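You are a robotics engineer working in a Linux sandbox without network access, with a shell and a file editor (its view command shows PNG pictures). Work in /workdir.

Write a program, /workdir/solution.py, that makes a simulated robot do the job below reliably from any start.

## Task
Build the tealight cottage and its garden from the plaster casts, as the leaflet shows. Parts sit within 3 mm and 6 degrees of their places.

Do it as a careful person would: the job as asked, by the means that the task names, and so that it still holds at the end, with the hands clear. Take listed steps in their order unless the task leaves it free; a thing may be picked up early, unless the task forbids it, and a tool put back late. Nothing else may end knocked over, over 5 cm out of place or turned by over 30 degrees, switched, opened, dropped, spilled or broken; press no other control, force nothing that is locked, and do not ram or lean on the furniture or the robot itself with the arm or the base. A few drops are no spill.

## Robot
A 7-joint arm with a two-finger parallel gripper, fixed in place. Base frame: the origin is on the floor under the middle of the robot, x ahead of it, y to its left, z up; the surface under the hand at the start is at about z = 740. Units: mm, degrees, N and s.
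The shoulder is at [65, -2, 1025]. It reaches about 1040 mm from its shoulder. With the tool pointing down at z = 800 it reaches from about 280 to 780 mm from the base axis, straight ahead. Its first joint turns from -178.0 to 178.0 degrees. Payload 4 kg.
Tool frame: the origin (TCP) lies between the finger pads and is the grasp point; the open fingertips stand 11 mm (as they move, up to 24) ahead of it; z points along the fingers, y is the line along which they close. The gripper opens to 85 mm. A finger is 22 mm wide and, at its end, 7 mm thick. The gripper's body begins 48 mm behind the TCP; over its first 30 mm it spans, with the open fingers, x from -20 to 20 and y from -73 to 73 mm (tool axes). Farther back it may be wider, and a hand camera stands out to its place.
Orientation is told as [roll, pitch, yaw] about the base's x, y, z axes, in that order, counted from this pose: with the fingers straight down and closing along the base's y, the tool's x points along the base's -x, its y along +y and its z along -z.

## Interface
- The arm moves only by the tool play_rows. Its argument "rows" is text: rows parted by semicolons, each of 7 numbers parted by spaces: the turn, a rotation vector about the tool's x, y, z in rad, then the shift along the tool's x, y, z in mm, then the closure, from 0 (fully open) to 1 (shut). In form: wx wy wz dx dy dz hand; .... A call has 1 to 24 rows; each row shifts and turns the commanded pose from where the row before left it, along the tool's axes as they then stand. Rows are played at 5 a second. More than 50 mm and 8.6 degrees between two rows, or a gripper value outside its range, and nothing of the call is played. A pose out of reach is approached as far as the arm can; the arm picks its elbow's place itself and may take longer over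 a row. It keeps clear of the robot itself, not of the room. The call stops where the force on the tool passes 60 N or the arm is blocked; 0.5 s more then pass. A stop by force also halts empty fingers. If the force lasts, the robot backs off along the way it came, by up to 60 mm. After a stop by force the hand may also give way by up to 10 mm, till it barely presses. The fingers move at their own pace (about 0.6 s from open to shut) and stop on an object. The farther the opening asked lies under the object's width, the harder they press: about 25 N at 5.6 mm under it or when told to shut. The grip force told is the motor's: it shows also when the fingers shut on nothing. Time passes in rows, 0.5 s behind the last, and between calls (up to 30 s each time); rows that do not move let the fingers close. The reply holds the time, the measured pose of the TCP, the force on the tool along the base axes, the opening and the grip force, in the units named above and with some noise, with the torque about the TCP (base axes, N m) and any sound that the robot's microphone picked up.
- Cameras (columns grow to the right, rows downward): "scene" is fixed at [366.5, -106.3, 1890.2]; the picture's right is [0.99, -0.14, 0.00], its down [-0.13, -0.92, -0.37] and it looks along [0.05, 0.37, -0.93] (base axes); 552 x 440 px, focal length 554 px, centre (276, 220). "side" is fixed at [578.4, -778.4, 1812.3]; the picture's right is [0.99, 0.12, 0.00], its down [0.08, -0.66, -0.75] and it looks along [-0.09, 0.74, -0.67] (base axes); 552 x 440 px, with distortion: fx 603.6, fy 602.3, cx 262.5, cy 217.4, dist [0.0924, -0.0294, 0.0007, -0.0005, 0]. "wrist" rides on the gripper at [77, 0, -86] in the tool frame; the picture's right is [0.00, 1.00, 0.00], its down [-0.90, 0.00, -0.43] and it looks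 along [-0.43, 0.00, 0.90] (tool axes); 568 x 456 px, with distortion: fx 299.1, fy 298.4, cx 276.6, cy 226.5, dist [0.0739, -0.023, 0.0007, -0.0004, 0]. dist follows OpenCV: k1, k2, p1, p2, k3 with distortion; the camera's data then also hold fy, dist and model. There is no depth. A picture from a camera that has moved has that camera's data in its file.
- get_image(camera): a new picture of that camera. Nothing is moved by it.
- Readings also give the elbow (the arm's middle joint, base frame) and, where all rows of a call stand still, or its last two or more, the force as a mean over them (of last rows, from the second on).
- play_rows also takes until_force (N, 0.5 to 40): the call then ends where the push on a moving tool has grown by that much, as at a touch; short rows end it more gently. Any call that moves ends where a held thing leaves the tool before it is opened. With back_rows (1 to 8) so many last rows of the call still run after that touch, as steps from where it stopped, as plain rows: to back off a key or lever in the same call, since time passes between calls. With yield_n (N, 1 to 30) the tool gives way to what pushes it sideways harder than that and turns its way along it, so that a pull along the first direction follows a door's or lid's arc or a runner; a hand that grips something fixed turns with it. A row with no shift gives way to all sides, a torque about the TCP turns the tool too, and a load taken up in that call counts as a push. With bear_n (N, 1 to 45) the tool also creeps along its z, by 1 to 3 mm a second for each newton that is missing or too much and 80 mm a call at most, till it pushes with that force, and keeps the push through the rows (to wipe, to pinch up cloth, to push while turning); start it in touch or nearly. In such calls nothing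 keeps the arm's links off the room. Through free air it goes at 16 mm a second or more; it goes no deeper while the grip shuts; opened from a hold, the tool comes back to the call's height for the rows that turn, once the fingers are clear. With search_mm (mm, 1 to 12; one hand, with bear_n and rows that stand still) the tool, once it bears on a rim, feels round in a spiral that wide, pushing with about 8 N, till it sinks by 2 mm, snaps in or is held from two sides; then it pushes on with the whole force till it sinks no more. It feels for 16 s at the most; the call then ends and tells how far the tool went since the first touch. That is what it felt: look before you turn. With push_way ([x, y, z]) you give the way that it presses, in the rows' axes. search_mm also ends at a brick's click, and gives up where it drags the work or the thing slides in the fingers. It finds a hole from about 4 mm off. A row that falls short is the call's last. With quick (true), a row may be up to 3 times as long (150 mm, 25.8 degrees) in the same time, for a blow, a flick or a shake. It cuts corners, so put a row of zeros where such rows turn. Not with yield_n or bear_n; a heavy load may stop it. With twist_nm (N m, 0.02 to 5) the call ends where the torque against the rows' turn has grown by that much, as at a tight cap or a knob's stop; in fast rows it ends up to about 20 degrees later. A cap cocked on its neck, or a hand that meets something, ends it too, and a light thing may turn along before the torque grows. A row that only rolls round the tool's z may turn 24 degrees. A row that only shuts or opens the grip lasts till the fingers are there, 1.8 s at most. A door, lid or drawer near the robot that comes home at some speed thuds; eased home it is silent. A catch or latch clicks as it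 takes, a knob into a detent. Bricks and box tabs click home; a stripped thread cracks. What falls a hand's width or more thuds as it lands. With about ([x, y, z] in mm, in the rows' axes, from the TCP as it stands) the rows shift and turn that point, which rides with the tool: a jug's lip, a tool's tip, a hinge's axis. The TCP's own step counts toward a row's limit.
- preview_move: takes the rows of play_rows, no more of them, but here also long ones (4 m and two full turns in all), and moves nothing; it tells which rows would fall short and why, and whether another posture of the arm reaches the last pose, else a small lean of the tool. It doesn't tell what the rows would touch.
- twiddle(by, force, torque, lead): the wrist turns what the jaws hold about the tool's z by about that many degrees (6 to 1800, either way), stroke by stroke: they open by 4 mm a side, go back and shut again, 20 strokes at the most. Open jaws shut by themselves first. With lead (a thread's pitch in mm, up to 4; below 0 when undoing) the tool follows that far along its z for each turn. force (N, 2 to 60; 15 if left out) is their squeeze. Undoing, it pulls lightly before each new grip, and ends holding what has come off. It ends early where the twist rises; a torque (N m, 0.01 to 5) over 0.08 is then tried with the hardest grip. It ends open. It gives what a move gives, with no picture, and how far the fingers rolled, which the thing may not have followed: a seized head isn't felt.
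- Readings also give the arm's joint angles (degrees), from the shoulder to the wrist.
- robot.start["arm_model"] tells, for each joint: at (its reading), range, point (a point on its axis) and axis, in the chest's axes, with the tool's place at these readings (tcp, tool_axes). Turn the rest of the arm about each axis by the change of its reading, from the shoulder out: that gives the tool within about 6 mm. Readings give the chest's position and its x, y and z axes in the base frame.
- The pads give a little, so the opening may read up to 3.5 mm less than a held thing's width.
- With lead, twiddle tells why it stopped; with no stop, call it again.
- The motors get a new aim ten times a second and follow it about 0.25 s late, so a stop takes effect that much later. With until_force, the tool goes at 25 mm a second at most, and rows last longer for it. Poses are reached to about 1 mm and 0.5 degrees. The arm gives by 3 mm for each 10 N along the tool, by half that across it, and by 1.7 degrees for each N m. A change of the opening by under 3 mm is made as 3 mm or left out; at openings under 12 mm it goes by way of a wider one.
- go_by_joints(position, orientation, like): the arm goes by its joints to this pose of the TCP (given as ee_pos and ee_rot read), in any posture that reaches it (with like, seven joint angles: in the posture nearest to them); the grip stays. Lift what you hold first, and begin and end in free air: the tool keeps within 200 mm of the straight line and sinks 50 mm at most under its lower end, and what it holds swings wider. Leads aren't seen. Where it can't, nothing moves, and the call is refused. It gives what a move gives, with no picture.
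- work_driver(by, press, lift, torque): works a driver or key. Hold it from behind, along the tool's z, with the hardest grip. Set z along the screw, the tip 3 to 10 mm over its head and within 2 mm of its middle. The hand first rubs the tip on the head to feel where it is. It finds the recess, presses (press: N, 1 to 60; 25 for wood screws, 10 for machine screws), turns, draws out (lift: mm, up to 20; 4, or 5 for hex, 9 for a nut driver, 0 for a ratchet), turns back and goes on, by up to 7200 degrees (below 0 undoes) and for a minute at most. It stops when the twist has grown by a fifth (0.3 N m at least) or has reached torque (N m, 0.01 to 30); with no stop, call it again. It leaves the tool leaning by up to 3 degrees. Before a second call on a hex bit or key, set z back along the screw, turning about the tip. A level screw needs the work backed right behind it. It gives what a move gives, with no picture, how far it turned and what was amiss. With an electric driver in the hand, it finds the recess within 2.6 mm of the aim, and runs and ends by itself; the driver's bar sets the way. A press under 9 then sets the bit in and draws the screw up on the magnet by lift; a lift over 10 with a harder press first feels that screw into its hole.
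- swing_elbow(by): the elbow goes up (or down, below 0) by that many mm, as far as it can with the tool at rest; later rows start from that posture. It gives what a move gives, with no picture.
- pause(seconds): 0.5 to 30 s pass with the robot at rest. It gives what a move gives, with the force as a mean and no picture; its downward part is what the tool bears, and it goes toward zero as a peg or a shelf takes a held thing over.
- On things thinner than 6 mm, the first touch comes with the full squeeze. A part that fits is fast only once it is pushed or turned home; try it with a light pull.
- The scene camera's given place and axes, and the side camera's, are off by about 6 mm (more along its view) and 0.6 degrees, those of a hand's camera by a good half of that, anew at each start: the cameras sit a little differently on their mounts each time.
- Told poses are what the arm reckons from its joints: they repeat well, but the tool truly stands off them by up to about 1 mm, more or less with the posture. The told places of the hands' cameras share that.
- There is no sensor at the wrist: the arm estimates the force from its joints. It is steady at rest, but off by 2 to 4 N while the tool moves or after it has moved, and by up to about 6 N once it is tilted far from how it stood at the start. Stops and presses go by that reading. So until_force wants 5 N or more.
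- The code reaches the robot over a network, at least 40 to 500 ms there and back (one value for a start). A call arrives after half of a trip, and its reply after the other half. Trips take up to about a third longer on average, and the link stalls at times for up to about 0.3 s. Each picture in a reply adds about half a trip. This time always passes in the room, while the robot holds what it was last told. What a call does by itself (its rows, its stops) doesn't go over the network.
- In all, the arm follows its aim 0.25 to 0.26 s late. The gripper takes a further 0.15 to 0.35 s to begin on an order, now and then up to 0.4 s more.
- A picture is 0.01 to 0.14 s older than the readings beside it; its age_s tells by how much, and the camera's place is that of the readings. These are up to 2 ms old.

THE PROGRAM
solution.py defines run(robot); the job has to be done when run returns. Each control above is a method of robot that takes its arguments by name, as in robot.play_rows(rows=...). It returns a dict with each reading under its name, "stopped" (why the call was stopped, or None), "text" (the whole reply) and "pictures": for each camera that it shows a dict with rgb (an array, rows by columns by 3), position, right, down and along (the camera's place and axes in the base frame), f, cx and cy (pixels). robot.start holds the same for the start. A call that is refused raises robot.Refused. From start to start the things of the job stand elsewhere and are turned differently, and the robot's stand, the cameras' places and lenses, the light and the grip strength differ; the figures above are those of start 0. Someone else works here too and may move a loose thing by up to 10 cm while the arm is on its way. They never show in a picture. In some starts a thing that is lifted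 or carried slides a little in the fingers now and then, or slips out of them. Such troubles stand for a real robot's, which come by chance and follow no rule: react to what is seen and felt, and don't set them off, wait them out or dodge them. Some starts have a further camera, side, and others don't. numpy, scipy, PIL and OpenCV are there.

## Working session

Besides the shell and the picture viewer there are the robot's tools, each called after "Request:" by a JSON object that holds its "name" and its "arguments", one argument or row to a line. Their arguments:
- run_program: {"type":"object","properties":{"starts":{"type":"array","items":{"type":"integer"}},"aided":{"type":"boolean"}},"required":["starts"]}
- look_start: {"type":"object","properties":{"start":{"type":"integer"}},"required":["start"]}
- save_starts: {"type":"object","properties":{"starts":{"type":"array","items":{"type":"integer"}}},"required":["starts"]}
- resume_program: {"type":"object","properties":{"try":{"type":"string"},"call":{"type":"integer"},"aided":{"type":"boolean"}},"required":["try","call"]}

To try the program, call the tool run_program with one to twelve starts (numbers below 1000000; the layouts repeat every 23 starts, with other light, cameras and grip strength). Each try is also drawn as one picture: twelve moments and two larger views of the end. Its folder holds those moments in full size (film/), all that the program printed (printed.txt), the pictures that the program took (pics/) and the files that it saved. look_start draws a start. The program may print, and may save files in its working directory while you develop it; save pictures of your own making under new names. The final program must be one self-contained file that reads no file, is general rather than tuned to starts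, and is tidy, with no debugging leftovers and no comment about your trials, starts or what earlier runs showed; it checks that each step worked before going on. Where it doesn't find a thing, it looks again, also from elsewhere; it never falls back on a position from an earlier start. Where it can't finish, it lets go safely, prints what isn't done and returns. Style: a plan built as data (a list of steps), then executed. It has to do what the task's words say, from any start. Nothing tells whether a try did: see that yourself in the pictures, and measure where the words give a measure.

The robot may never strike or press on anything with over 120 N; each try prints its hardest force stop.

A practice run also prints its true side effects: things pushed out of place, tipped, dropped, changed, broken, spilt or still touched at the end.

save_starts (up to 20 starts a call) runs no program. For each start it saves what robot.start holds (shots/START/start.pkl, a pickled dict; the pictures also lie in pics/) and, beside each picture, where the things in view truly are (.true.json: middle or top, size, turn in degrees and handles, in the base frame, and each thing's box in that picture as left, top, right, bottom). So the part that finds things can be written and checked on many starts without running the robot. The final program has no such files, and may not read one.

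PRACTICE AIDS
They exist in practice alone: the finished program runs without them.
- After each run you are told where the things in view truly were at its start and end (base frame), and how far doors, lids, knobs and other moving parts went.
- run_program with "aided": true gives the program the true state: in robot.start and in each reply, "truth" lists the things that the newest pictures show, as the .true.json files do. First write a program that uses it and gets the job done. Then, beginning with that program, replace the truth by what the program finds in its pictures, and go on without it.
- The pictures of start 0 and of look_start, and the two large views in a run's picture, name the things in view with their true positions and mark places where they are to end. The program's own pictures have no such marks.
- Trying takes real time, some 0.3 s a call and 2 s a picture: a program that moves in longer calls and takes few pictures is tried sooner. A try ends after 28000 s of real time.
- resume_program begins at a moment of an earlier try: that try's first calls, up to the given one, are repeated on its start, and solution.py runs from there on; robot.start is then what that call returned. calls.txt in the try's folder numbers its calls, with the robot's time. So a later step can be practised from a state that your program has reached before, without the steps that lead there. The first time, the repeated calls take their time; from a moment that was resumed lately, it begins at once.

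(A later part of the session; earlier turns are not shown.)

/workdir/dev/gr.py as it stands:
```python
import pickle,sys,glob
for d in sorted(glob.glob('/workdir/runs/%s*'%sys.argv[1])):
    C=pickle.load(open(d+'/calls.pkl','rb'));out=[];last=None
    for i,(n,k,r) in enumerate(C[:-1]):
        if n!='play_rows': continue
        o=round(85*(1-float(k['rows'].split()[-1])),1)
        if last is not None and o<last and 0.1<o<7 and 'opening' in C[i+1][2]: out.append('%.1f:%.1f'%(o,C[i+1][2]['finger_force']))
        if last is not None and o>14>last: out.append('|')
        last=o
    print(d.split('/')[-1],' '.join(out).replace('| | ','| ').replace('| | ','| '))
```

Request:
{"name": "run_program", "arguments": {
  "starts": [49,1,109,116,22,43,9,27,110,13,60,61]
}}

```text
start 49: the program ran to its end; ended at 3279 s after 1373 calls; force stops 0; side effects: ct front broken; picture: runs/054_start49/film.png
truly, at the start (base frame, mm): garden base middle [476.0, 466.0, 748.0], turned -44.0 degrees; battery tealight middle [857.0, 176.0, 757.0], turned 168.0 degrees; corner post middle [74.0, 611.0, 776.0], turned -146.0 degrees; corner post middle [344.0, 281.0, 776.0], turned 151.0 degrees; corner post middle [257.0, 378.0, 776.0], turned -31.0 degrees; corner post middle [214.0, 703.0, 776.0], turned 115.0 degrees; picket fence middle [182.0, 455.0, 764.0], turned -48.0 degrees; picket fence middle [212.0, 481.0, 764.0], turned -48.0 degrees; side wall middle [242.0, 508.0, 776.0], turned -48.0 degrees; side wall middle [272.0, 535.0, 776.0], turned -48.0 degrees; door wall middle [302.0, 561.0, 776.0], turned -48.0 degrees; window wall middle [332.0, 588.0, 776.0], turned -48.0 degrees; cottage gable middle [324.0, 743.0, 770.0], turned 87.0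 degrees; roof slab middle [639.0, 271.0, 754.0], turned 163.0 degrees; chimney pot middle [444.0, 235.0, 752.0], turned -47.0 degrees; potted fir middle [375.0, 383.0, 769.0], turned 21.0 degrees
truly, at the end (base frame, mm): garden base middle [476.0, 466.0, 748.0], turned -44.0 degrees; battery tealight middle [492.0, 483.0, 767.0], turned 170.0 degrees; corner post middle [504.0, 426.0, 783.0], turned 46.0 degrees; corner post middle [435.0, 492.0, 783.0], turned -44.0 degrees; corner post middle [549.0, 472.0, 783.0], turned 136.0 degrees; corner post middle [479.0, 539.0, 783.0], turned -133.0 degrees; picket fence middle [270.0, 510.0, 764.0], turned -20.0 degrees; picket fence middle [291.0, 546.0, 764.0], turned -20.0 degrees; side wall middle [456.0, 515.0, 784.0], turned -134.0 degrees; side wall middle [526.0, 449.0, 784.0], turned 46.0 degrees; door wall middle [-2472.0, -13082.0, -59972.0], turned -48.0 degrees; window wall middle [514.0, 505.0, 784.0], turned -44.0 degrees; cottage gable middle [325.0, 760.0, 770.0], turned 78.0 degrees; roof slab middle [639.0, 271.0, 754.0], turned 163.0 degrees; chimney pot middle [444.0, 235.0, 752.0], turned -47.0 degrees; potted fir middle [375.0, 383.0, 769.0], turned 21.0 degrees
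door wall: it has shifted in the fingers.
door wall: the door wall is not where it was.
door wall: the fingers did not close on it as expected.
door wall: the fingers did not close on it as expected.
Looking again: no chimney pot in sight.
door wall: the fingers did not close on it as expected.
door wall: the fingers did not close on it as expected.
door wall: no grasp suits it.
door wall: the fingers did not close on it as expected.
door wall: the fingers did not close on it as expected.
door wall: the fingers did not close on it as expected.
door wall: the fingers did not close on it as expected.
door wall: the fingers did not close on it as expected.
door wall: the fingers did not close on it as expected.
door wall: the fingers did not close on it as expected.
door wall: the fingers did not close on it as expected.
Stopping: the door wall could not be set.
Not done: door wall, left gable.
built 8 N 35.0 presses 8

start 1: the program ran to its end; ended at 1094 s after 621 calls; force stops 0; side effects: none; picture: runs/054_start1/film.png
truly, at the start (base frame, mm): garden base middle [417.0, 394.0, 748.0], turned -124.0 degrees; battery tealight middle [297.0, 272.0, 757.0], turned 37.0 degrees; corner post middle [24.0, 613.0, 776.0], turned 125.0 degrees; corner post middle [361.0, 574.0, 776.0], turned -137.0 degrees; corner post middle [279.0, 322.0, 776.0], turned 62.0 degrees; corner post middle [122.0, 636.0, 776.0], turned 146.0 degrees; picket fence middle [180.0, 392.0, 764.0], turned -45.0 degrees; picket fence middle [209.0, 421.0, 764.0], turned -45.0 degrees; side wall middle [237.0, 449.0, 776.0], turned -45.0 degrees; side wall middle [265.0, 477.0, 776.0], turned -45.0 degrees; door wall middle [293.0, 506.0, 776.0], turned -45.0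 degrees; window wall middle [322.0, 534.0, 776.0], turned -45.0 degrees; cottage gable middle [116.0, 529.0, 770.0], turned 85.0 degrees; roof slab middle [458.0, 134.0, 754.0], turned 137.0 degrees; chimney pot middle [629.0, 159.0, 752.0], turned 159.0 degrees; potted fir middle [672.0, 33.0, 769.0], turned 102.0 degrees
truly, at the end (base frame, mm): garden base middle [417.0, 394.0, 748.0], turned -124.0 degrees; battery tealight middle [436.0, 382.0, 767.0], turned 34.0 degrees; corner post middle [489.0, 404.0, 783.0], turned 146.0 degrees; corner post middle [436.0, 323.0, 783.0], turned 56.0 degrees; corner post middle [382.0, 359.0, 783.0], turned -34.0 degrees; corner post middle [436.0, 439.0, 783.0], turned -124.0 degrees; picket fence middle [336.0, 394.0, 764.0], turned 57.0 degrees; picket fence middle [385.0, 468.0, 764.0], turned 56.0 degrees; side wall middle [408.0, 341.0, 784.0], turned -34.0 degrees; side wall middle [462.0, 421.0, 784.0], turned -34.0 degrees; door wall middle [409.0, 399.0, 784.0], turned -124.0 degrees; window wall middle [462.0, 364.0, 784.0], turned -124.0 degrees; cottage gable middle [463.0, 421.0, 842.0], turned -124.0 degrees; roof slab middle [408.0, 400.0, 842.0], turned -124.0 degrees; chimney pot middle [462.0, 421.0, 873.0], turned 170.0 degrees; potted fir middle [346.0, 348.0, 777.0], turned 98.0 degrees
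The cottage and its garden are built.
built 20 N 34.7 presses 20

start 109: the program ran to its end; ended at 1268 s after 686 calls; force stops 0; side effects: none; picture: runs/054_start109/film.png
truly, at the start (base frame, mm): garden base middle [452.0, 225.0, 748.0], turned -133.0 degrees; battery tealight middle [669.0, 271.0, 757.0], turned -16.0 degrees; corner post middle [286.0, 450.0, 776.0], turned -14.0 degrees; corner post middle [519.0, 355.0, 776.0], turned -107.0 degrees; corner post middle [600.0, 305.0, 776.0], turned -88.0 degrees; corner post middle [504.0, 482.0, 776.0], turned -29.0 degrees; picket fence middle [282.0, 289.0, 764.0], turned -43.0 degrees; picket fence middle [309.0, 318.0, 764.0], turned -43.0 degrees; side wall middle [336.0, 348.0, 776.0], turned -43.0 degrees; side wall middle [363.0, 377.0, 776.0], turned -43.0 degrees; door wall middle [391.0, 406.0, 776.0], turned -43.0 degrees; window wall middle [418.0, 435.0, 776.0], turned -43.0 degrees; cottage gable middle [233.0, 259.0, 770.0], turned 44.0 degrees; roof slab middle [563.0, 21.0, 754.0], turned 105.0 degrees; chimney pot middle [776.0, 3.0, 752.0], turned 89.0 degrees; potted fir middle [653.0, -88.0, 769.0], turned -14.0 degrees
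truly, at the end (base frame, mm): garden base middle [452.0, 225.0, 748.0], turned -133.0 degrees; battery tealight middle [469.0, 209.0, 767.0], turned -13.0 degrees; corner post middle [459.0, 152.0, 783.0], turned 47.0 degrees; corner post middle [478.0, 266.0, 783.0], turned -133.0 degrees; corner post middle [525.0, 222.0, 783.0], turned 137.0 degrees; corner post middle [412.0, 196.0, 783.0], turned -43.0 degrees; picket fence middle [373.0, 239.0, 764.0], turned 46.0 degrees; picket fence middle [433.0, 303.0, 764.0], turned 47.0 degrees; side wall middle [436.0, 174.0, 784.0], turned -44.0 degrees; side wall middle [502.0, 244.0, 784.0], turned 137.0 degrees; door wall middle [445.0, 231.0, 784.0], turned -134.0 degrees; window wall middle [492.0, 187.0, 784.0], turned -133.0 degrees; cottage gable middle [436.0, 174.0, 842.0], turned 47.0 degrees; roof slab middle [444.0, 233.0, 842.0], turned -133.0 degrees; chimney pot middle [436.0, 175.0, 873.0], turned 91.0 degrees; potted fir middle [375.0, 191.0, 777.0], turned -13.0 degrees
The cottage and its garden are built.
built 20 N 34.2 presses 21

start 116: the program ran to its end; ended at 1236 s after 660 calls; force stops 0; side effects: none; picture: runs/054_start116/film.png
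truly, at the start (base frame, mm): garden base middle [417.0, 394.0, 748.0], turned -124.0 degrees; battery tealight middle [297.0, 272.0, 757.0], turned 37.0 degrees; corner post middle [24.0, 613.0, 776.0], turned 125.0 degrees; corner post middle [361.0, 574.0, 776.0], turned -137.0 degrees; corner post middle [279.0, 322.0, 776.0], turned 62.0 degrees; corner post middle [122.0, 636.0, 776.0], turned 146.0 degrees; picket fence middle [180.0, 392.0, 764.0], turned -45.0 degrees; picket fence middle [209.0, 421.0, 764.0], turned -45.0 degrees; side wall middle [237.0, 449.0, 776.0], turned -45.0 degrees; side wall middle [265.0, 477.0, 776.0], turned -45.0 degrees; door wall middle [293.0, 506.0, 776.0], turned -45.0 degrees; window wall middle [322.0, 534.0, 776.0], turned -45.0 degrees; cottage gable middle [116.0, 529.0, 770.0], turned 85.0 degrees; roof slab middle [458.0, 133.0, 754.0], turned 137.0 degrees; chimney pot middle [629.0, 159.0, 752.0], turned 159.0 degrees; potted fir middle [672.0, 33.0, 769.0], turned 102.0 degrees
truly, at the end (base frame, mm): garden base middle [417.0, 394.0, 748.0], turned -124.0 degrees; battery tealight middle [436.0, 381.0, 767.0], turned 33.0 degrees; corner post middle [489.0, 404.0, 783.0], turned 146.0 degrees; corner post middle [436.0, 323.0, 783.0], turned 57.0 degrees; corner post middle [436.0, 439.0, 783.0], turned -124.0 degrees; corner post middle [382.0, 359.0, 783.0], turned -34.0 degrees; picket fence middle [337.0, 394.0, 764.0], turned 57.0 degrees; picket fence middle [385.0, 468.0, 764.0], turned 56.0 degrees; side wall middle [462.0, 421.0, 784.0], turned -34.0 degrees; side wall middle [409.0, 341.0, 784.0], turned -33.0 degrees; door wall middle [409.0, 399.0, 784.0], turned -123.0 degrees; window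 wall middle [462.0, 363.0, 784.0], turned -123.0 degrees; cottage gable middle [462.0, 421.0, 842.0], turned -124.0 degrees; roof slab middle [408.0, 400.0, 842.0], turned -123.0 degrees; chimney pot middle [462.0, 421.0, 873.0], turned 155.0 degrees; potted fir middle [346.0, 348.0, 777.0], turned 98.0 degrees
The cottage and its garden are built.
built 20 N 33.6 presses 20

start 22: the program ran to its end; ended at 1484 s after 701 calls; force stops 0; side effects: none; picture: runs/054_start22/film.png
truly, at the start (base frame, mm): garden base middle [441.0, 295.0, 748.0], turned -70.0 degrees; battery tealight middle [599.0, 168.0, 757.0], turned 50.0 degrees; corner post middle [487.0, 544.0, 776.0], turned -12.0 degrees; corner post middle [150.0, 698.0, 776.0], turned -22.0 degrees; corner post middle [466.0, 501.0, 776.0], turned -65.0 degrees; corner post middle [166.0, 535.0, 776.0], turned 173.0 degrees; picket fence middle [184.0, 346.0, 764.0], turned -40.0 degrees; picket fence middle [210.0, 376.0, 764.0], turned -40.0 degrees; side wall middle [236.0, 407.0, 776.0], turned -40.0 degrees; side wall middle [262.0, 437.0, 776.0], turned -40.0 degrees; door wall middle [288.0, 468.0, 776.0], turned -40.0 degrees; window wall middle [314.0, 498.0, 776.0], turned -40.0 degrees; cottage gable middle [68.0, 509.0, 770.0], turned 131.0 degrees; roof slab middle [710.0, -68.0, 754.0], turned -139.0 degrees; chimney pot middle [865.0, 94.0, 752.0], turned 148.0 degrees; potted fir middle [637.0, -28.0, 769.0], turned 102.0 degrees
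truly, at the end (base frame, mm): garden base middle [441.0, 295.0, 748.0], turned -70.0 degrees; battery tealight middle [463.0, 303.0, 767.0], turned 56.0 degrees; corner post middle [417.0, 337.0, 783.0], turned -70.0 degrees; corner post middle [477.0, 359.0, 783.0], turned -160.0 degrees; corner post middle [449.0, 247.0, 783.0], turned 19.0 degrees; corner post middle [510.0, 269.0, 783.0], turned 110.0 degrees; picket fence middle [394.0, 232.0, 764.0], turned 110.0 degrees; picket fence middle [364.0, 314.0, 764.0], turned 110.0 degrees; side wall middle [479.0, 258.0, 784.0], turned 20.0 degrees; side wall middle [447.0, 348.0, 784.0], turned 20.0 degrees; door wall middle [433.0, 292.0, 784.0], turned 110.0 degrees; window wall middle [493.0, 314.0, 784.0], turned -70.0 degrees; cottage gable middle [479.0, 258.0, 842.0], turned 110.0 degrees; roof slab middle [495.0, 314.0, 842.0], turned 110.0 degrees; chimney pot middle [479.0, 257.0, 873.0], turned 118.0 degrees; potted fir middle [437.0, 211.0, 777.0], turned -75.0 degrees
back right post: it has shifted in the fingers.
The cottage and its garden are built.
built 20 N 33.3 presses 20

start 43: the program ran to its end; ended at 1373 s after 682 calls; force stops 0; side effects: none; picture: runs/054_start43/film.png
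truly, at the start (base frame, mm): garden base middle [594.0, 180.0, 748.0], turned -89.0 degrees; battery tealight middle [694.0, -245.0, 757.0], turned 27.0 degrees; corner post middle [464.0, 524.0, 776.0], turned -157.0 degrees; corner post middle [521.0, 645.0, 776.0], turned 123.0 degrees; corner post middle [394.0, 185.0, 776.0], turned 150.0 degrees; corner post middle [453.0, 454.0, 776.0], turned 97.0 degrees; picket fence middle [390.0, 363.0, 764.0], turned -92.0 degrees; picket fence middle [430.0, 361.0, 764.0], turned -92.0 degrees; side wall middle [470.0, 359.0, 776.0], turned -92.0 degrees; side wall middle [510.0, 358.0, 776.0], turned -92.0 degrees; door wall middle [550.0, 356.0, 776.0], turned -92.0 degrees; window wall middle [590.0, 354.0, 776.0], turned -92.0 degrees; cottage gable middle [689.0, 404.0, 770.0], turned 72.0 degrees; roof slab middle [611.0, -14.0, 754.0], turned 128.0 degrees; chimney pot middle [617.0, -190.0, 752.0], turned -88.0 degrees; potted fir middle [428.0, -291.0, 769.0], turned -127.0 degrees
truly, at the end (base frame, mm): garden base middle [594.0, 180.0, 748.0], turned -89.0 degrees; battery tealight middle [617.0, 181.0, 767.0], turned 29.0 degrees; corner post middle [585.0, 228.0, 783.0], turned -89.0 degrees; corner post middle [649.0, 229.0, 783.0], turned 180.0 degrees; corner post middle [650.0, 133.0, 783.0], turned 91.0 degrees; corner post middle [586.0, 132.0, 783.0], turned 0.0 degrees; picket fence middle [528.0, 136.0, 764.0], turned -89.0 degrees; picket fence middle [527.0, 224.0, 764.0], turned 91.0 degrees; side wall middle [617.0, 229.0, 784.0], turned -179.0 degrees; side wall middle [618.0, 133.0, 784.0], turned -180.0 degrees; door wall middle [585.0, 181.0, 784.0], turned -89.0 degrees;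 window wall middle [649.0, 181.0, 784.0], turned -89.0 degrees; cottage gable middle [618.0, 132.0, 842.0], turned 91.0 degrees; roof slab middle [651.0, 181.0, 842.0], turned 91.0 degrees; chimney pot middle [616.0, 228.0, 873.0], turned -87.0 degrees; potted fir middle [561.0, 258.0, 777.0], turned -127.0 degrees
The cottage and its garden are built.
built 20 N 32.7 presses 20

start 9: the program ran to its end; ended at 1677 s after 854 calls; force stops 0; side effects: none; picture: runs/054_start9/film.png
truly, at the start (base frame, mm): garden base middle [494.0, 355.0, 748.0], turned -49.0 degrees; battery tealight middle [409.0, 238.0, 757.0], turned -141.0 degrees; corner post middle [567.0, 199.0, 776.0], turned -87.0 degrees; corner post middle [452.0, 751.0, 776.0], turned -20.0 degrees; corner post middle [281.0, 599.0, 776.0], turned -136.0 degrees; corner post middle [335.0, 261.0, 776.0], turned 162.0 degrees; picket fence middle [301.0, 463.0, 764.0], turned -55.0 degrees; picket fence middle [334.0, 486.0, 764.0], turned -55.0 degrees; side wall middle [366.0, 509.0, 776.0], turned -55.0 degrees; side wall middle [399.0, 532.0, 776.0], turned -55.0 degrees; door wall middle [432.0, 555.0, 776.0], turned -55.0 degrees; window wall middle [465.0, 578.0, 776.0], turned -55.0 degrees; cottage gable middle [159.0, 622.0, 770.0], turned 88.0 degrees; roof slab middle [680.0, 236.0, 754.0], turned -115.0 degrees; chimney pot middle [711.0, 105.0, 752.0], turned -112.0 degrees; potted fir middle [880.0, 229.0, 769.0], turned 136.0 degrees
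truly, at the end (base frame, mm): garden base middle [494.0, 355.0, 748.0], turned -49.0 degrees; battery tealight middle [511.0, 371.0, 767.0], turned -145.0 degrees; corner post middle [455.0, 386.0, 783.0], turned -49.0 degrees; corner post middle [503.0, 428.0, 783.0], turned -139.0 degrees; corner post middle [519.0, 313.0, 783.0], turned 41.0 degrees; corner post middle [567.0, 355.0, 783.0], turned 131.0 degrees; picket fence middle [472.0, 278.0, 764.0], turned -49.0 degrees; picket fence middle [414.0, 345.0, 764.0], turned -48.0 degrees; side wall middle [543.0, 334.0, 784.0], turned 41.0 degrees; side wall middle [479.0, 407.0, 784.0], turned 41.0 degrees; door wall middle [487.0, 350.0, 784.0], turned -49.0 degrees; window wall middle [535.0, 391.0, 784.0], turned -48.0 degrees; cottage gable middle [543.0, 334.0, 842.0], turned 132.0 degrees; roof slab middle [536.0, 393.0, 842.0], turned 132.0 degrees; chimney pot middle [479.0, 407.0, 873.0], turned -117.0 degrees; potted fir middle [520.0, 275.0, 777.0], turned -78.0 degrees
front right post: it has shifted in the fingers.
Looking again: no slab in sight.
Looking again: no slab in sight.
Looking again: no slab in sight.
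Stopping: the front slab could not be set.
Not done: front slab.
built 19 N 32.6 presses 20

start 27: the program ran to its end; ended at 1448 s after 823 calls; force stops 0; side effects: none; picture: runs/054_start27/film.png
truly, at the start (base frame, mm): garden base middle [465.0, 303.0, 748.0], turned -52.0 degrees; battery tealight middle [806.0, 150.0, 757.0], turned -179.0 degrees; corner post middle [244.0, 695.0, 776.0], turned -8.0 degrees; corner post middle [187.0, 514.0, 776.0], turned -107.0 degrees; corner post middle [368.0, 215.0, 776.0], turned -104.0 degrees; corner post middle [479.0, 517.0, 776.0], turned 118.0 degrees; picket fence middle [231.0, 370.0, 764.0], turned -47.0 degrees; picket fence middle [260.0, 397.0, 764.0], turned -47.0 degrees; side wall middle [290.0, 425.0, 776.0], turned -47.0 degrees; side wall middle [319.0, 452.0, 776.0], turned -47.0 degrees; door wall middle [348.0, 479.0, 776.0], turned -47.0 degrees; window wall middle [378.0, 506.0, 776.0], turned -47.0 degrees; cottage gable middle [258.0, 596.0, 770.0], turned 143.0 degrees; roof slab middle [499.0, 56.0, 754.0], turned 144.0 degrees; chimney pot middle [665.0, -63.0, 752.0], turned 149.0 degrees; potted fir middle [661.0, 251.0, 769.0], turned -31.0 degrees
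truly, at the end (base frame, mm): garden base middle [465.0, 303.0, 748.0], turned -52.0 degrees; battery tealight middle [483.0, 317.0, 767.0], turned -64.0 degrees; corner post middle [479.0, 374.0, 783.0], turned -143.0 degrees; corner post middle [428.0, 335.0, 783.0], turned -51.0 degrees; corner post middle [539.0, 299.0, 783.0], turned 128.0 degrees; corner post middle [488.0, 259.0, 783.0], turned 37.0 degrees; picket fence middle [440.0, 227.0, 764.0], turned 128.0 degrees; picket fence middle [386.0, 296.0, 764.0], turned -52.0 degrees; side wall middle [453.0, 355.0, 784.0], turned -142.0 degrees; side wall middle [514.0, 279.0, 784.0], turned -142.0 degrees; door wall middle [459.0, 297.0, 784.0], turned -52.0 degrees; window wall middle [509.0, 337.0, 784.0], turned -52.0 degrees; cottage gable middle [513.0, 279.0, 842.0], turned 129.0 degrees; roof slab middle [457.0, 296.0, 842.0], turned -52.0 degrees; chimney pot middle [513.0, 279.0, 873.0], turned 143.0 degrees; potted fir middle [488.0, 221.0, 777.0], turned 139.0 degrees
back left post: it has shifted in the fingers.
right wall: it has shifted in the fingers.
front slab: the arm stopped: stopped in row 5: the held thing left the tool; the commanded pose is now the measured one.
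front slab: it has shifted in the fingers.
front slab: it has shifted in the fingers.
The cottage and its garden are built.
built 20 N 32.6 presses 21

start 110: the program ran to its end; ended at 1247 s after 718 calls; force stops 0; side effects: none; picture: runs/054_start110/film.png
truly, at the start (base frame, mm): garden base middle [451.0, 343.0, 748.0], turned -41.0 degrees; battery tealight middle [291.0, 271.0, 757.0], turned -89.0 degrees; corner post middle [351.0, 235.0, 776.0], turned 32.0 degrees; corner post middle [185.0, 565.0, 776.0], turned -1.0 degrees; corner post middle [439.0, 555.0, 776.0], turned -142.0 degrees; corner post middle [138.0, 489.0, 776.0], turned 113.0 degrees; picket fence middle [226.0, 403.0, 764.0], turned -50.0 degrees; picket fence middle [257.0, 429.0, 764.0], turned -50.0 degrees; side wall middle [288.0, 454.0, 776.0], turned -50.0 degrees; side wall middle [319.0, 480.0, 776.0], turned -50.0 degrees; door wall middle [350.0, 505.0, 776.0], turned -50.0 degrees; window wall middle [381.0, 531.0, 776.0], turned -50.0 degrees; cottage gable middle [51.0, 511.0, 770.0], turned 51.0 degrees; roof slab middle [401.0, 145.0, 754.0], turned -14.0 degrees; chimney pot middle [792.0, 78.0, 752.0], turned 7.0 degrees; potted fir middle [770.0, 25.0, 769.0], turned -152.0 degrees
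truly, at the end (base frame, mm): garden base middle [451.0, 343.0, 748.0], turned -41.0 degrees; battery tealight middle [467.0, 360.0, 767.0], turned -86.0 degrees; corner post middle [452.0, 416.0, 783.0], turned -131.0 degrees; corner post middle [409.0, 367.0, 783.0], turned -41.0 degrees; corner post middle [482.0, 304.0, 783.0], turned 49.0 degrees; corner post middle [524.0, 352.0, 783.0], turned 139.0 degrees; picket fence middle [440.0, 263.0, 764.0], turned 139.0 degrees; picket fence middle [374.0, 322.0, 764.0], turned -41.0 degrees; side wall middle [503.0, 329.0, 784.0], turned -132.0 degrees; side wall middle [431.0, 392.0, 784.0], turned 49.0 degrees; door wall middle [446.0, 336.0, 784.0], turned -41.0 degrees; window wall middle [488.0, 384.0, 784.0], turned -41.0 degrees; cottage gable middle [431.0, 392.0, 842.0], turned -41.0 degrees; roof slab middle [445.0, 334.0, 842.0], turned -41.0 degrees; chimney pot middle [502.0, 328.0, 873.0], turned 9.0 degrees; potted fir middle [489.0, 266.0, 777.0], turned 30.0 degrees
The cottage and its garden are built.
built 20 N 31.7 presses 21

start 13: the program ran to its end; ended at 1474 s after 690 calls; force stops 0; side effects: none; picture: runs/054_start13/film.png
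truly, at the start (base frame, mm): garden base middle [433.0, 443.0, 748.0], turned -51.0 degrees; battery tealight middle [382.0, 630.0, 757.0], turned -172.0 degrees; corner post middle [234.0, 842.0, 776.0], turned 88.0 degrees; corner post middle [111.0, 563.0, 776.0], turned 24.0 degrees; corner post middle [80.0, 699.0, 776.0], turned 31.0 degrees; corner post middle [458.0, 605.0, 776.0], turned -42.0 degrees; picket fence middle [169.0, 461.0, 764.0], turned -52.0 degrees; picket fence middle [200.0, 486.0, 764.0], turned -52.0 degrees; side wall middle [232.0, 510.0, 776.0], turned -52.0 degrees; side wall middle [263.0, 535.0, 776.0], turned -52.0 degrees; door wall middle [295.0, 559.0, 776.0], turned -52.0 degrees; window wall middle [326.0, 584.0, 776.0], turned -52.0 degrees; cottage gable middle [147.0, 628.0, 770.0], turned 24.0 degrees; roof slab middle [395.0, 248.0, 754.0], turned -71.0 degrees; chimney pot middle [745.0, 117.0, 752.0], turned 142.0 degrees; potted fir middle [775.0, 280.0, 769.0], turned -160.0 degrees
truly, at the end (base frame, mm): garden base middle [433.0, 443.0, 748.0], turned -51.0 degrees; battery tealight middle [451.0, 458.0, 767.0], turned -177.0 degrees; corner post middle [446.0, 515.0, 783.0], turned -141.0 degrees; corner post middle [396.0, 474.0, 783.0], turned -51.0 degrees; corner post middle [457.0, 400.0, 783.0], turned 39.0 degrees; corner post middle [506.0, 441.0, 783.0], turned 129.0 degrees; picket fence middle [409.0, 367.0, 764.0], turned -51.0 degrees; picket fence middle [353.0, 435.0, 764.0], turned 129.0 degrees; side wall middle [421.0, 495.0, 784.0], turned 39.0 degrees; side wall middle [482.0, 420.0, 784.0], turned 40.0 degrees; door wall middle [426.0, 437.0, 784.0], turned -50.0 degrees; window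 wall middle [476.0, 478.0, 784.0], turned -51.0 degrees; cottage gable middle [421.0, 494.0, 842.0], turned -51.0 degrees; roof slab middle [425.0, 437.0, 842.0], turned -51.0 degrees; chimney pot middle [421.0, 494.0, 873.0], turned 137.0 degrees; potted fir middle [457.0, 361.0, 777.0], turned -29.0 degrees
The cottage and its garden are built.
built 20 N 31.3 presses 20

start 60: the program ran to its end; ended at 1330 s after 704 calls; force stops 0; side effects: none; picture: runs/054_start60/film.png
truly, at the start (base frame, mm): garden base middle [391.0, 327.0, 748.0], turned -43.0 degrees; battery tealight middle [475.0, 428.0, 757.0], turned -130.0 degrees; corner post middle [384.0, 592.0, 776.0], turned 154.0 degrees; corner post middle [136.0, 510.0, 776.0], turned 59.0 degrees; corner post middle [102.0, 603.0, 776.0], turned 17.0 degrees; corner post middle [223.0, 285.0, 776.0], turned -59.0 degrees; picket fence middle [207.0, 390.0, 764.0], turned -33.0 degrees; picket fence middle [229.0, 424.0, 764.0], turned -33.0 degrees; side wall middle [251.0, 457.0, 776.0], turned -33.0 degrees; side wall middle [273.0, 491.0, 776.0], turned -33.0 degrees; door wall middle [295.0, 524.0, 776.0], turned -33.0 degrees; window wall middle [317.0, 558.0, 776.0], turned -33.0 degrees; cottage gable middle [58.0, 488.0, 770.0], turned 27.0 degrees; roof slab middle [455.0, 100.0, 754.0], turned 130.0 degrees; chimney pot middle [544.0, -67.0, 752.0], turned -153.0 degrees; potted fir middle [641.0, 78.0, 769.0], turned 85.0 degrees
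truly, at the end (base frame, mm): garden base middle [391.0, 327.0, 748.0], turned -43.0 degrees; battery tealight middle [407.0, 343.0, 767.0], turned -125.0 degrees; corner post middle [350.0, 353.0, 783.0], turned -43.0 degrees; corner post middle [464.0, 334.0, 783.0], turned 137.0 degrees; corner post middle [420.0, 287.0, 783.0], turned 47.0 degrees; corner post middle [394.0, 399.0, 783.0], turned -133.0 degrees; picket fence middle [378.0, 248.0, 764.0], turned 137.0 degrees; picket fence middle [314.0, 308.0, 764.0], turned -43.0 degrees; side wall middle [442.0, 311.0, 784.0], turned 47.0 degrees; side wall middle [372.0, 376.0, 784.0], turned -133.0 degrees; door wall middle [385.0, 320.0, 784.0], turned -43.0 degrees; window wall middle [429.0, 366.0, 784.0], turned -43.0 degrees; cottage gable middle [372.0, 376.0, 842.0], turned -43.0 degrees; roof slab middle [384.0, 319.0, 842.0], turned -43.0 degrees; chimney pot middle [442.0, 311.0, 873.0], turned -149.0 degrees; potted fir middle [311.0, 356.0, 777.0], turned 133.0 degrees
tealight: the tealight is not where it was.
The cottage and its garden are built.
built 20 N 19.9 presses 20

start 61: the program ran to its end; ended at 1074 s after 606 calls; force stops 0; side effects: none; picture: runs/054_start61/film.png
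truly, at the start (base frame, mm): garden base middle [405.0, 330.0, 748.0], turned 41.0 degrees; battery tealight middle [508.0, 81.0, 757.0], turned 115.0 degrees; corner post middle [25.0, 666.0, 776.0], turned -51.0 degrees; corner post middle [167.0, 622.0, 776.0], turned -86.0 degrees; corner post middle [192.0, 678.0, 776.0], turned 28.0 degrees; corner post middle [342.0, 467.0, 776.0], turned 103.0 degrees; picket fence middle [134.0, 406.0, 764.0], turned -39.0 degrees; picket fence middle [160.0, 437.0, 764.0], turned -39.0 degrees; side wall middle [185.0, 468.0, 776.0], turned -39.0 degrees; side wall middle [210.0, 499.0, 776.0], turned -39.0 degrees; door wall middle [236.0, 530.0, 776.0], turned -39.0 degrees; window wall middle [261.0, 561.0, 776.0], turned -39.0 degrees; cottage gable middle [250.0, 293.0, 770.0], turned -135.0 degrees; roof slab middle [643.0, -30.0, 754.0], turned -150.0 degrees; chimney pot middle [437.0, 156.0, 752.0], turned 149.0 degrees; potted fir middle [615.0, 164.0, 769.0], turned -74.0 degrees
truly, at the end (base frame, mm): garden base middle [405.0, 330.0, 748.0], turned 41.0 degrees; battery tealight middle [389.0, 347.0, 767.0], turned 110.0 degrees; corner post middle [332.0, 340.0, 783.0], turned -49.0 degrees; corner post middle [374.0, 291.0, 783.0], turned 41.0 degrees; corner post middle [405.0, 403.0, 783.0], turned -139.0 degrees; corner post middle [446.0, 354.0, 783.0], turned 131.0 degrees; picket fence middle [482.0, 307.0, 764.0], turned -139.0 degrees; picket fence middle [415.0, 250.0, 764.0], turned -139.0 degrees; side wall middle [425.0, 379.0, 784.0], turned -50.0 degrees; side wall middle [353.0, 316.0, 784.0], turned -50.0 degrees; door wall middle [410.0, 323.0, 784.0], turned 41.0 degrees; window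 wall middle [368.0, 372.0, 784.0], turned 41.0 degrees; cottage gable middle [353.0, 316.0, 842.0], turned -139.0 degrees; roof slab middle [368.0, 373.0, 842.0], turned -139.0 degrees; chimney pot middle [426.0, 377.0, 873.0], turned 145.0 degrees; potted fir middle [367.0, 254.0, 777.0], turned 12.0 degrees
The cottage and its garden are built.
built 20 N 19.3 presses 20
```

```bash
cd /workdir && python3 dev/gr.py 054 | cut -c1-400; echo; grep -n "STEP door wall" -A30 runs/054_start49/trace.txt | cut -c1-200
```

```text
054_start1 | 6.5:0.1 6.5:1.9 3.3:35.9 | 6.5:3.0 3.3:23.1 | 6.5:3.1 3.3:36.0 | 6.5:0.1 6.5:2.0 3.3:34.7 | |
054_start109 | 6.5:0.0 6.5:2.1 3.3:34.8 | 6.5:3.0 3.3:35.0 | 6.5:1.8 3.3:34.6 | 6.5:4.0 3.3:34.8 | |
054_start110 | 6.5:3.2 3.3:18.0 | 6.5:0.4 6.5:3.3 3.3:17.7 | 6.5:3.8 3.3:32.3 | 6.5:1.3 3.3:31.1 | |
054_start116 | 6.5:0.2 6.5:0.7 3.3:34.3 | 6.5:0.9 3.3:34.8 | 6.5:0.2 6.5:4.3 3.3:35.6 | 6.5:3.8 3.3:35.3 | |
054_start13 | 6.5:0.0 6.5:1.6 3.3:32.1 | 6.5:1.9 3.3:32.5 | 6.5:0.0 6.5:5.2 3.3:32.7 | 6.5:2.2 3.3:19.8 | |
054_start22 | 6.5:0.1 6.5:3.4 3.3:34.4 | 6.5:1.1 3.3:18.5 | 6.5:2.6 3.3:34.4 | 6.5:0.0 6.5:0.9 3.3:32.7 | |
054_start27 | 6.5:2.8 3.3:19.9 | 6.5:0.1 6.5:2.5 3.3:22.6 | 6.5:0.1 6.5:3.8 3.3:34.3 | 6.5:3.2 3.3:22.1 | 6.5:0.9 3.3:20.8 | |
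054_start43 | 6.5:0.2 6.5:1.1 3.3:32.9 | 6.5:1.1 3.3:32.7 | 6.5:1.4 3.3:33.3 | 6.5:0.9 3.3:31.3 | |
054_start49 | 6.5:0.2 6.5:1.4 3.3:36.1 | 6.5:0.8 3.3:36.3 | 6.5:0.2 6.5:4.1 3.3:19.8 | 6.5:0.1 6.5:0.4 6.5:4.0 3.3:23.2 | | | | |
054_start60 | 6.5:0.4 3.3:20.9 | 6.5:1.2 3.3:20.9 | 6.5:0.5 3.3:21.3 | 6.5:0.5 3.3:19.6 | 5.6:1.5 2.5:24.2 | 5.6:0.7 2.5:23.8 |
054_start61 | | | | | |
054_start9 | 6.5:0.1 6.5:1.9 3.3:34.2 | 6.5:0.8 3.3:33.8 | 6.5:2.4 3.3:34.2 | 6.5:0.3 6.5:2.9 3.3:33.5 | |

233:STEP door wall @294
234-elbow 12 5
235-[97/86] pin door wall 0.97 [56.] [ 0.1  0.1  0.  -0.   0.   0. ]
236-grasp True 0.1 6.85 lean 0 0 tips 0 0
237-[98/87] between 0.96 [-0.04  0.22  0.03  0.   -0.01  0.1 ] [-0.17 -0.25 -0.66 -0.36  0.05  0.12]
238-SOUND @313 heard: crash
239-opening 8.1 23.2 [-0.1  1.2 -0.3]
240-[99/88] hold 0.27 [0.39 0.36 0.33] [0. 0. 0.] [ 0.04 -0.05  0.   -0.03  0.01  0.11]
241-UNSTEADY
242-[100/89] hold 0.34 [0.45 0.43 0.31] [0. 0. 0.] [ 0.03 -0.12  0.   -0.06  0.01  0.16]
243-down [-0.43  0.75  4.41] [0.4 0.9 1.5]
244-[101/90] pin door wall 0.34 [-12.] [-0.5  0.1 -0.   0.  -0.  -3.2]
245-[102/90] pin door wall 0.37 [-9.] [ 3.  -1.   0.  -0.   0.  -0.7]
246-[103/91] pin door wall 0.34 [-21.] [ 0.7 -0.8 -0.   0.   0.  -0.8]
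247-[104/91] pin door wall 0.36 [-17.] [ 0.7 -1.1 -0.   0.   0.  -1.3]
248-[105/92] pin door wall 0.25 [-61.] [ 0.7 -0.9  0.   0.   0.  -0.8]
249-[106/92] pin door wall 0.25 [-63.] [ 2.1 -1.4  0.  -0.   0.  -1.2]
250-elbow 15 3
251-[107/93] pin door wall 0.28 [-74.] [ 0.9 -0.6  0.   0.   0.  -0.5]
252-[108/93] pin door wall 0.26 [-80.] [ 1.6 -1.1  0.   0.  -0.  -1.4]
253-TROUBLE the door wall is not where it was T0 @334
254-elbow 11 5
255-base 0.97 [ 0.2  -0.11  0.13  0.02  0.   -0.03]
256-slot 0 window wall 0.26 [-59. -84. -83. -68. -77. -96. -78. -96.] [-18.4   2.1   0.    0.    0.   -0.2] 0.02
257-slot 1 window wall 0.3 [-44. -41. -38. -41. -56. -54. -72. -68.] [  6.4  -1.    0.1 -10.3   0.   -0.2] 0.37
258-slot 2 window wall 0.33 [-63. -67. -54. -32. -62. -77. -66. -43.] [ 7.   1.   0.1 11.2  0.   0. ] -0.07
259-slot 3 window wall 0.39 [-88. -88. -38. -20. -68. -80. -92. -60.] [ 7.2  0.3  0.1 12.9 -0.  -0.1] -0.15
260-slot 4 fence 0.82 [-57. -75.  -8. -45. 118. 118.  37.  24.] [-0.1 -0.   0.   0.   0.   0. ] 0.78
261-slot 5 fence 0.83 [-71. -77. -60. -60. 129. 128.  18.  16.] [-0.2 -0.1  0.   0.   0.   0. ] 0.8
262-slot 0 window wall 0.26 [-59. -84. -83. -68. -77. -96. -78. -96.] [-18.4   2.1   0.    0.    0.   -0.2] 0.02
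263-slot 1 window wall 0.3 [-44. -41. -38. -41. -56. -54. -72. -68.] [  6.4  -1.    0.1 -10.3   0.   -0.2] 0.37
```

```bash
cd /workdir && grep -n "verify\|STEP\|TROUBLE\|shown\|SOUND\|stock" runs/054_start9/trace.txt | cut -c1-200 | tail -62
```

```text
211:[85/81] verify left wall 0.98 [ 0.33 -0.14 -0.35  0.07 -0.56 -0.  ] [31. 20. 25. 22.] 1
212:STEP right wall @275
250:[107/91] verify right wall 0.96 [-0.04 -0.35  0.03  0.2  -0.43  0.11] [30. 23. 22. 19.] 1
251:STEP door wall @306
290:[129/101] verify door wall 0.97 [-0.02 -0.19  0.36  0.15  0.23 -0.18] [47. 41. 33. 29.] 1
291:STEP left gable @343
310:[139/107] verify left gable 0.88 [ 0.25 -0.63 -0.01 -0.24  0.02  0.31] [76.  5. 12.] 1
311:STEP right gable @368
330:[149/113] verify right gable 0.91 [ 0.27  0.   -0.27 -0.01 -0.21 -0.01] [80. 17.  1.] 1
331:STEP ridge @390
370:[171/124] verify ridge 0.88 [-0.23  0.29  0.7  -0.61 -0.09  0.27] [160.  21.  26.] 2
371:STEP back slab @424
410:[192/137] verify back slab 0.91 [ 0.48 -0.3   0.1   0.51  0.31  0.34] [102.  72.  34.  45.] 1
411:STEP front slab @480
441:[209/148] verify front slab 0.93 [ 0.02 -0.46  0.17  0.21  0.24  0.41] [ 99.  79. -19. -23.] 1
442:STEP left chimney pot @523
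470:[223/157] verify left chimney pot 0.75 [ 0.04 -0.98 -0.06 -0.11  0.13 -0.01] [20.  7. -2. 13.] 1
471:STEP right chimney pot @552
503:[239/167] verify right chimney pot 0.84 [ 0.   -0.03  0.11  0.3  -0.2   0.02] [27. 18. -1.  9.] 1
504:STEP left fence @582
524:[247/175] verify left fence 0.82 [-0.55  0.1   0.05 -0.47  0.22  0.27] [67. 11. -3. -9.] 1
525:STEP right fence @610
545:[255/183] verify right fence 0.8 [ 0.21 -0.26  0.14 -0.4  -0.23 -0.14] [60.  2. 17.] 1
546:STEP left fir @635
573:[265/194] verify left fir 0.76 [ 0.09  0.32  0.43  0.01 -0.12 -0.  ] [ 18. -16. -16.] 2
574:STEP right fir @671
589:[271/201] verify right fir 0.82 [-0.59 -0.06  0.16 -0.06  0.09 -0.01] [25.  3.  3.] 2
592:shown tealight 3
593:shown front left post 20
594:shown front right post 56
595:shown back right post 65
596:shown back left post 3
597:shown window wall 19
598:shown left wall 1
599:shown right wall 28
600:shown door wall 20
601:shown left gable 182
602:shown right gable 254
603:shown ridge 608
604:shown back slab 773
605:[272/205] verify back slab 0.84 [ 0.89 -0.3   0.85 -0.11  0.09  0.28] [295. 218. -85. -79.] 4
606:shown front slab 843
607:[273/205] verify front slab 0.4 [  0.47  -0.39  -0.15  -0.4    3.98 179.48] [ -62.  -51.  -93.  -77. -102.] 4
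608:shown left chimney pot 190
609:[274/205] verify left chimney pot 0.86 [-0.63 -0.36  1.01  0.03 -0.07 -0.03] [72.  1.  8.] 4
610:shown right chimney pot 267
611:[275/205] verify right chimney pot 0.86 [-0.13  0.4   0.95 -0.06  0.16 -0.  ] [105.  22.] 4
612:shown left fence 457
613:[276/205] verify left fence 0.59 [-0.27  0.05  0.36 -0.2  -0.12  0.35] [46.  6.  1.] 4
614:shown right fence 499
615:[277/205] verify right fence 0.74 [-0.13 -0.58 -0.44 -0.58  0.06 -0.06] [114.  52.  31.] 4
616:shown left fir 66
617:[278/205] verify left fir 0.68 [-0.12  0.62  0.03  0.04  0.03  0.  ] [ 14. -15. -12. -16.] 4
618:shown right fir 96
619:[279/205] verify right fir 0.83 [-0.5   0.22 -0.35  0.23  0.11 -0.  ] [33. -6. -6.] 4
620:STEP front slab @707
622:[280/221] verify front slab 0.38 [ -0.65  -0.88  -1.65   0.26   2.91 179.56] [-55. -55. -57. -82. -96.] 3
637:stock 4 []
639:[281/244] verify front slab 0.37 [-0.01 -0.69 -0.33 -1.11 -0.53 -0.41] [ -55.  -60.  -75.  -97. -111.] 3
653:stock 3 []
655:[282/260] verify front slab 0.39 [-0.26  0.04  0.58 -1.33 -0.49 -0.09] [-46. -56. -66. -93. -92.] 3
669:stock 2 []
```

```bash
cd /workdir && python3 dev/sh.py 054_start9 3 500 209 223 239 273 280 281; sed -n 411,503p runs/054_start9/trace.txt | grep -v "^base\|hold" | cut -c1-150
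```

```text
STEP front slab @480
[193/138] pin slab 0.89 [ 93. 125.] [  0.   -0.4   0.   -0.   -0.  180. ]
grasp False 0.6 22 lean 0 0 tips 0 0
[194/139] between 0.83 [ 0.12 -0.01 -0.02 -0.01  0.    0.01] [ 0.19 -0.14  0.38 -0.03 -0.22 -0.02]
opening 22.0 17.8 [0.3 0.4 0. ]
down [-0.5   0.07  0.12] [-0.5 -2.4  4.1]
[197/142] pin slab 0.97 [140. 115.] [ 0.  -0.5  0.   0.   0.   0.1]
grasp True 2.4 22 lean 30 8 tips 0 38
[198/143] between 0.85 [-0.13 -0.12  0.05 -0.01  0.02 -0.02] [ 0.13 -0.18  0.16  0.07  0.08  0.11]
opening 22.0 17.8 [ 0.5  1.3 -0.7]
[201/145] guide left gable 0 [ 0.16 -0.29 -0.  ]
[202/145] guide right gable 0 [0.25 0.34 0.  ]
miss [ 0.11 -3.75 13.01] [-0.03 -0.22  0.28] stray 0.73
[204/146] guide left gable 0 [-0.03 -0.43 -0.  ]
[205/146] guide right gable 0 [0.15 0.26 0.  ]
miss [-0.01 -0.61  0.34] [ 0.44 -0.05 -0.15] stray 0.47
[207/147] guide left gable 0 [ 0.09 -0.3  -0.  ]
[208/147] guide right gable 0 [0.2  0.34 0.  ]
miss [ 0.12  0.06 -0.03] [ 0.47 -0.07 -0.15] stray 0.15
pressed - [-1.7  0.1 -0.2] [-0.12 -0.75  0.75] depth 8
[209/148] verify front slab 0.93 [ 0.02 -0.46  0.17  0.21  0.24  0.41] [ 99.  79. -19. -23.] 1
STEP left chimney pot @523
[210/149] pin chimney pot 0.86 [26.] [ 0.4  0.2 -0.   0.   0.  -0.2]
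grasp True 0.1 18 lean 0 0 tips 0 0
[211/150] between 0.78 [-0.12 -0.14 -0.01 -0.   -0.   -0.  ] [-0.58  0.82 -0.18  0.14  0.02 -0.17]
opening 17.6 16.6 [-1.1 -0.2  0.8]
[214/152] guide left gable 0 [ 0.08 -0.47 -0.  ]
miss [-0.01  2.13 13.15] [ 0.05 -0.38  0.11] stray 2.13
[216/153] guide left gable 0 [-0.01 -0.36 -0.  ]
miss [-0.23 -0.16 -0.03] [-1.05 -0.21  0.21] stray 0.31
[218/154] guide left gable 0 [ 0.03 -0.38 -0.  ]
miss [0.68 0.16 0.21] [ 0.73 -0.27  0.22] stray 0.72
[220/155] guide left gable 0 [ 0.03 -0.44 -0.  ]
miss [-0.65  0.09 -0.26] [ 0.06 -0.12  0.2 ] stray 0.66
[222/156] guide left gable 0 [ 0.02 -0.31 -0.  ]
miss [ 0.07 -0.15  0.16] [-0.05  0.95  0.24] stray 0.21
pressed - [-0.3 -0.9  3.7] [-0.26 -0.13  1.46] depth 11
[223/157] verify left chimney pot 0.75 [ 0.04 -0.98 -0.06 -0.11  0.13 -0.01] [20.  7. -2. 13.] 1
STEP right chimney pot @552
[224/158] pin chimney pot 0.87 [27.] [ 1.  -1.  -0.   0.   0.  -0.1]
grasp True 0.1 18 lean 0 0 tips 0 0
[225/159] between 0.78 [ 0.06  0.16 -0.01  0.    0.   -0.01] [-0.12  0.31  0.42  0.06 -0.05 -0.1 ]
opening 17.6 16.8 [-1.6  0.1 -0.1]
[228/161] guide right gable 0 [0.09 0.14 0.  ]
miss [-0.25  0.16 13.  ] [-0.04 -0.13 -0.29] stray 0.31
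[230/162] guide right gable 0 [-0.01  0.18 -0.  ]
miss [-0.35 -0.35 -0.05] [-0.47 -0.35  0.18] stray 0.50
[232/163] guide right gable 0 [0.04 0.19 0.  ]
miss [ 0.1  -0.26 -0.12] [-1.16 -0.18  0.68] stray 0.30
[234/164] guide right gable 0 [0.04 0.31 0.  ]
miss [-0.27  0.27  0.42] [-1.01  0.53  0.19] stray 0.40
[236/165] guide right gable 0 [ 0.02  0.12 -0.  ]
miss [0.75 0.1  0.18] [ 0.74 -0.19  0.09] stray 0.78
[238/166] guide right gable 0 [ 0.01  0.23 -0.  ]
miss [-0.47 -0.31  0.49] [ 0.01 -0.05  0.09] stray 0.56
pressed - [-0.1 -0.9  2.6] [-0.09  0.35  1.19] depth 11
[239/167] verify right chimney pot 0.84 [ 0.   -0.03  0.11  0.3  -0.2   0.02] [27. 18. -1.  9.] 1
```

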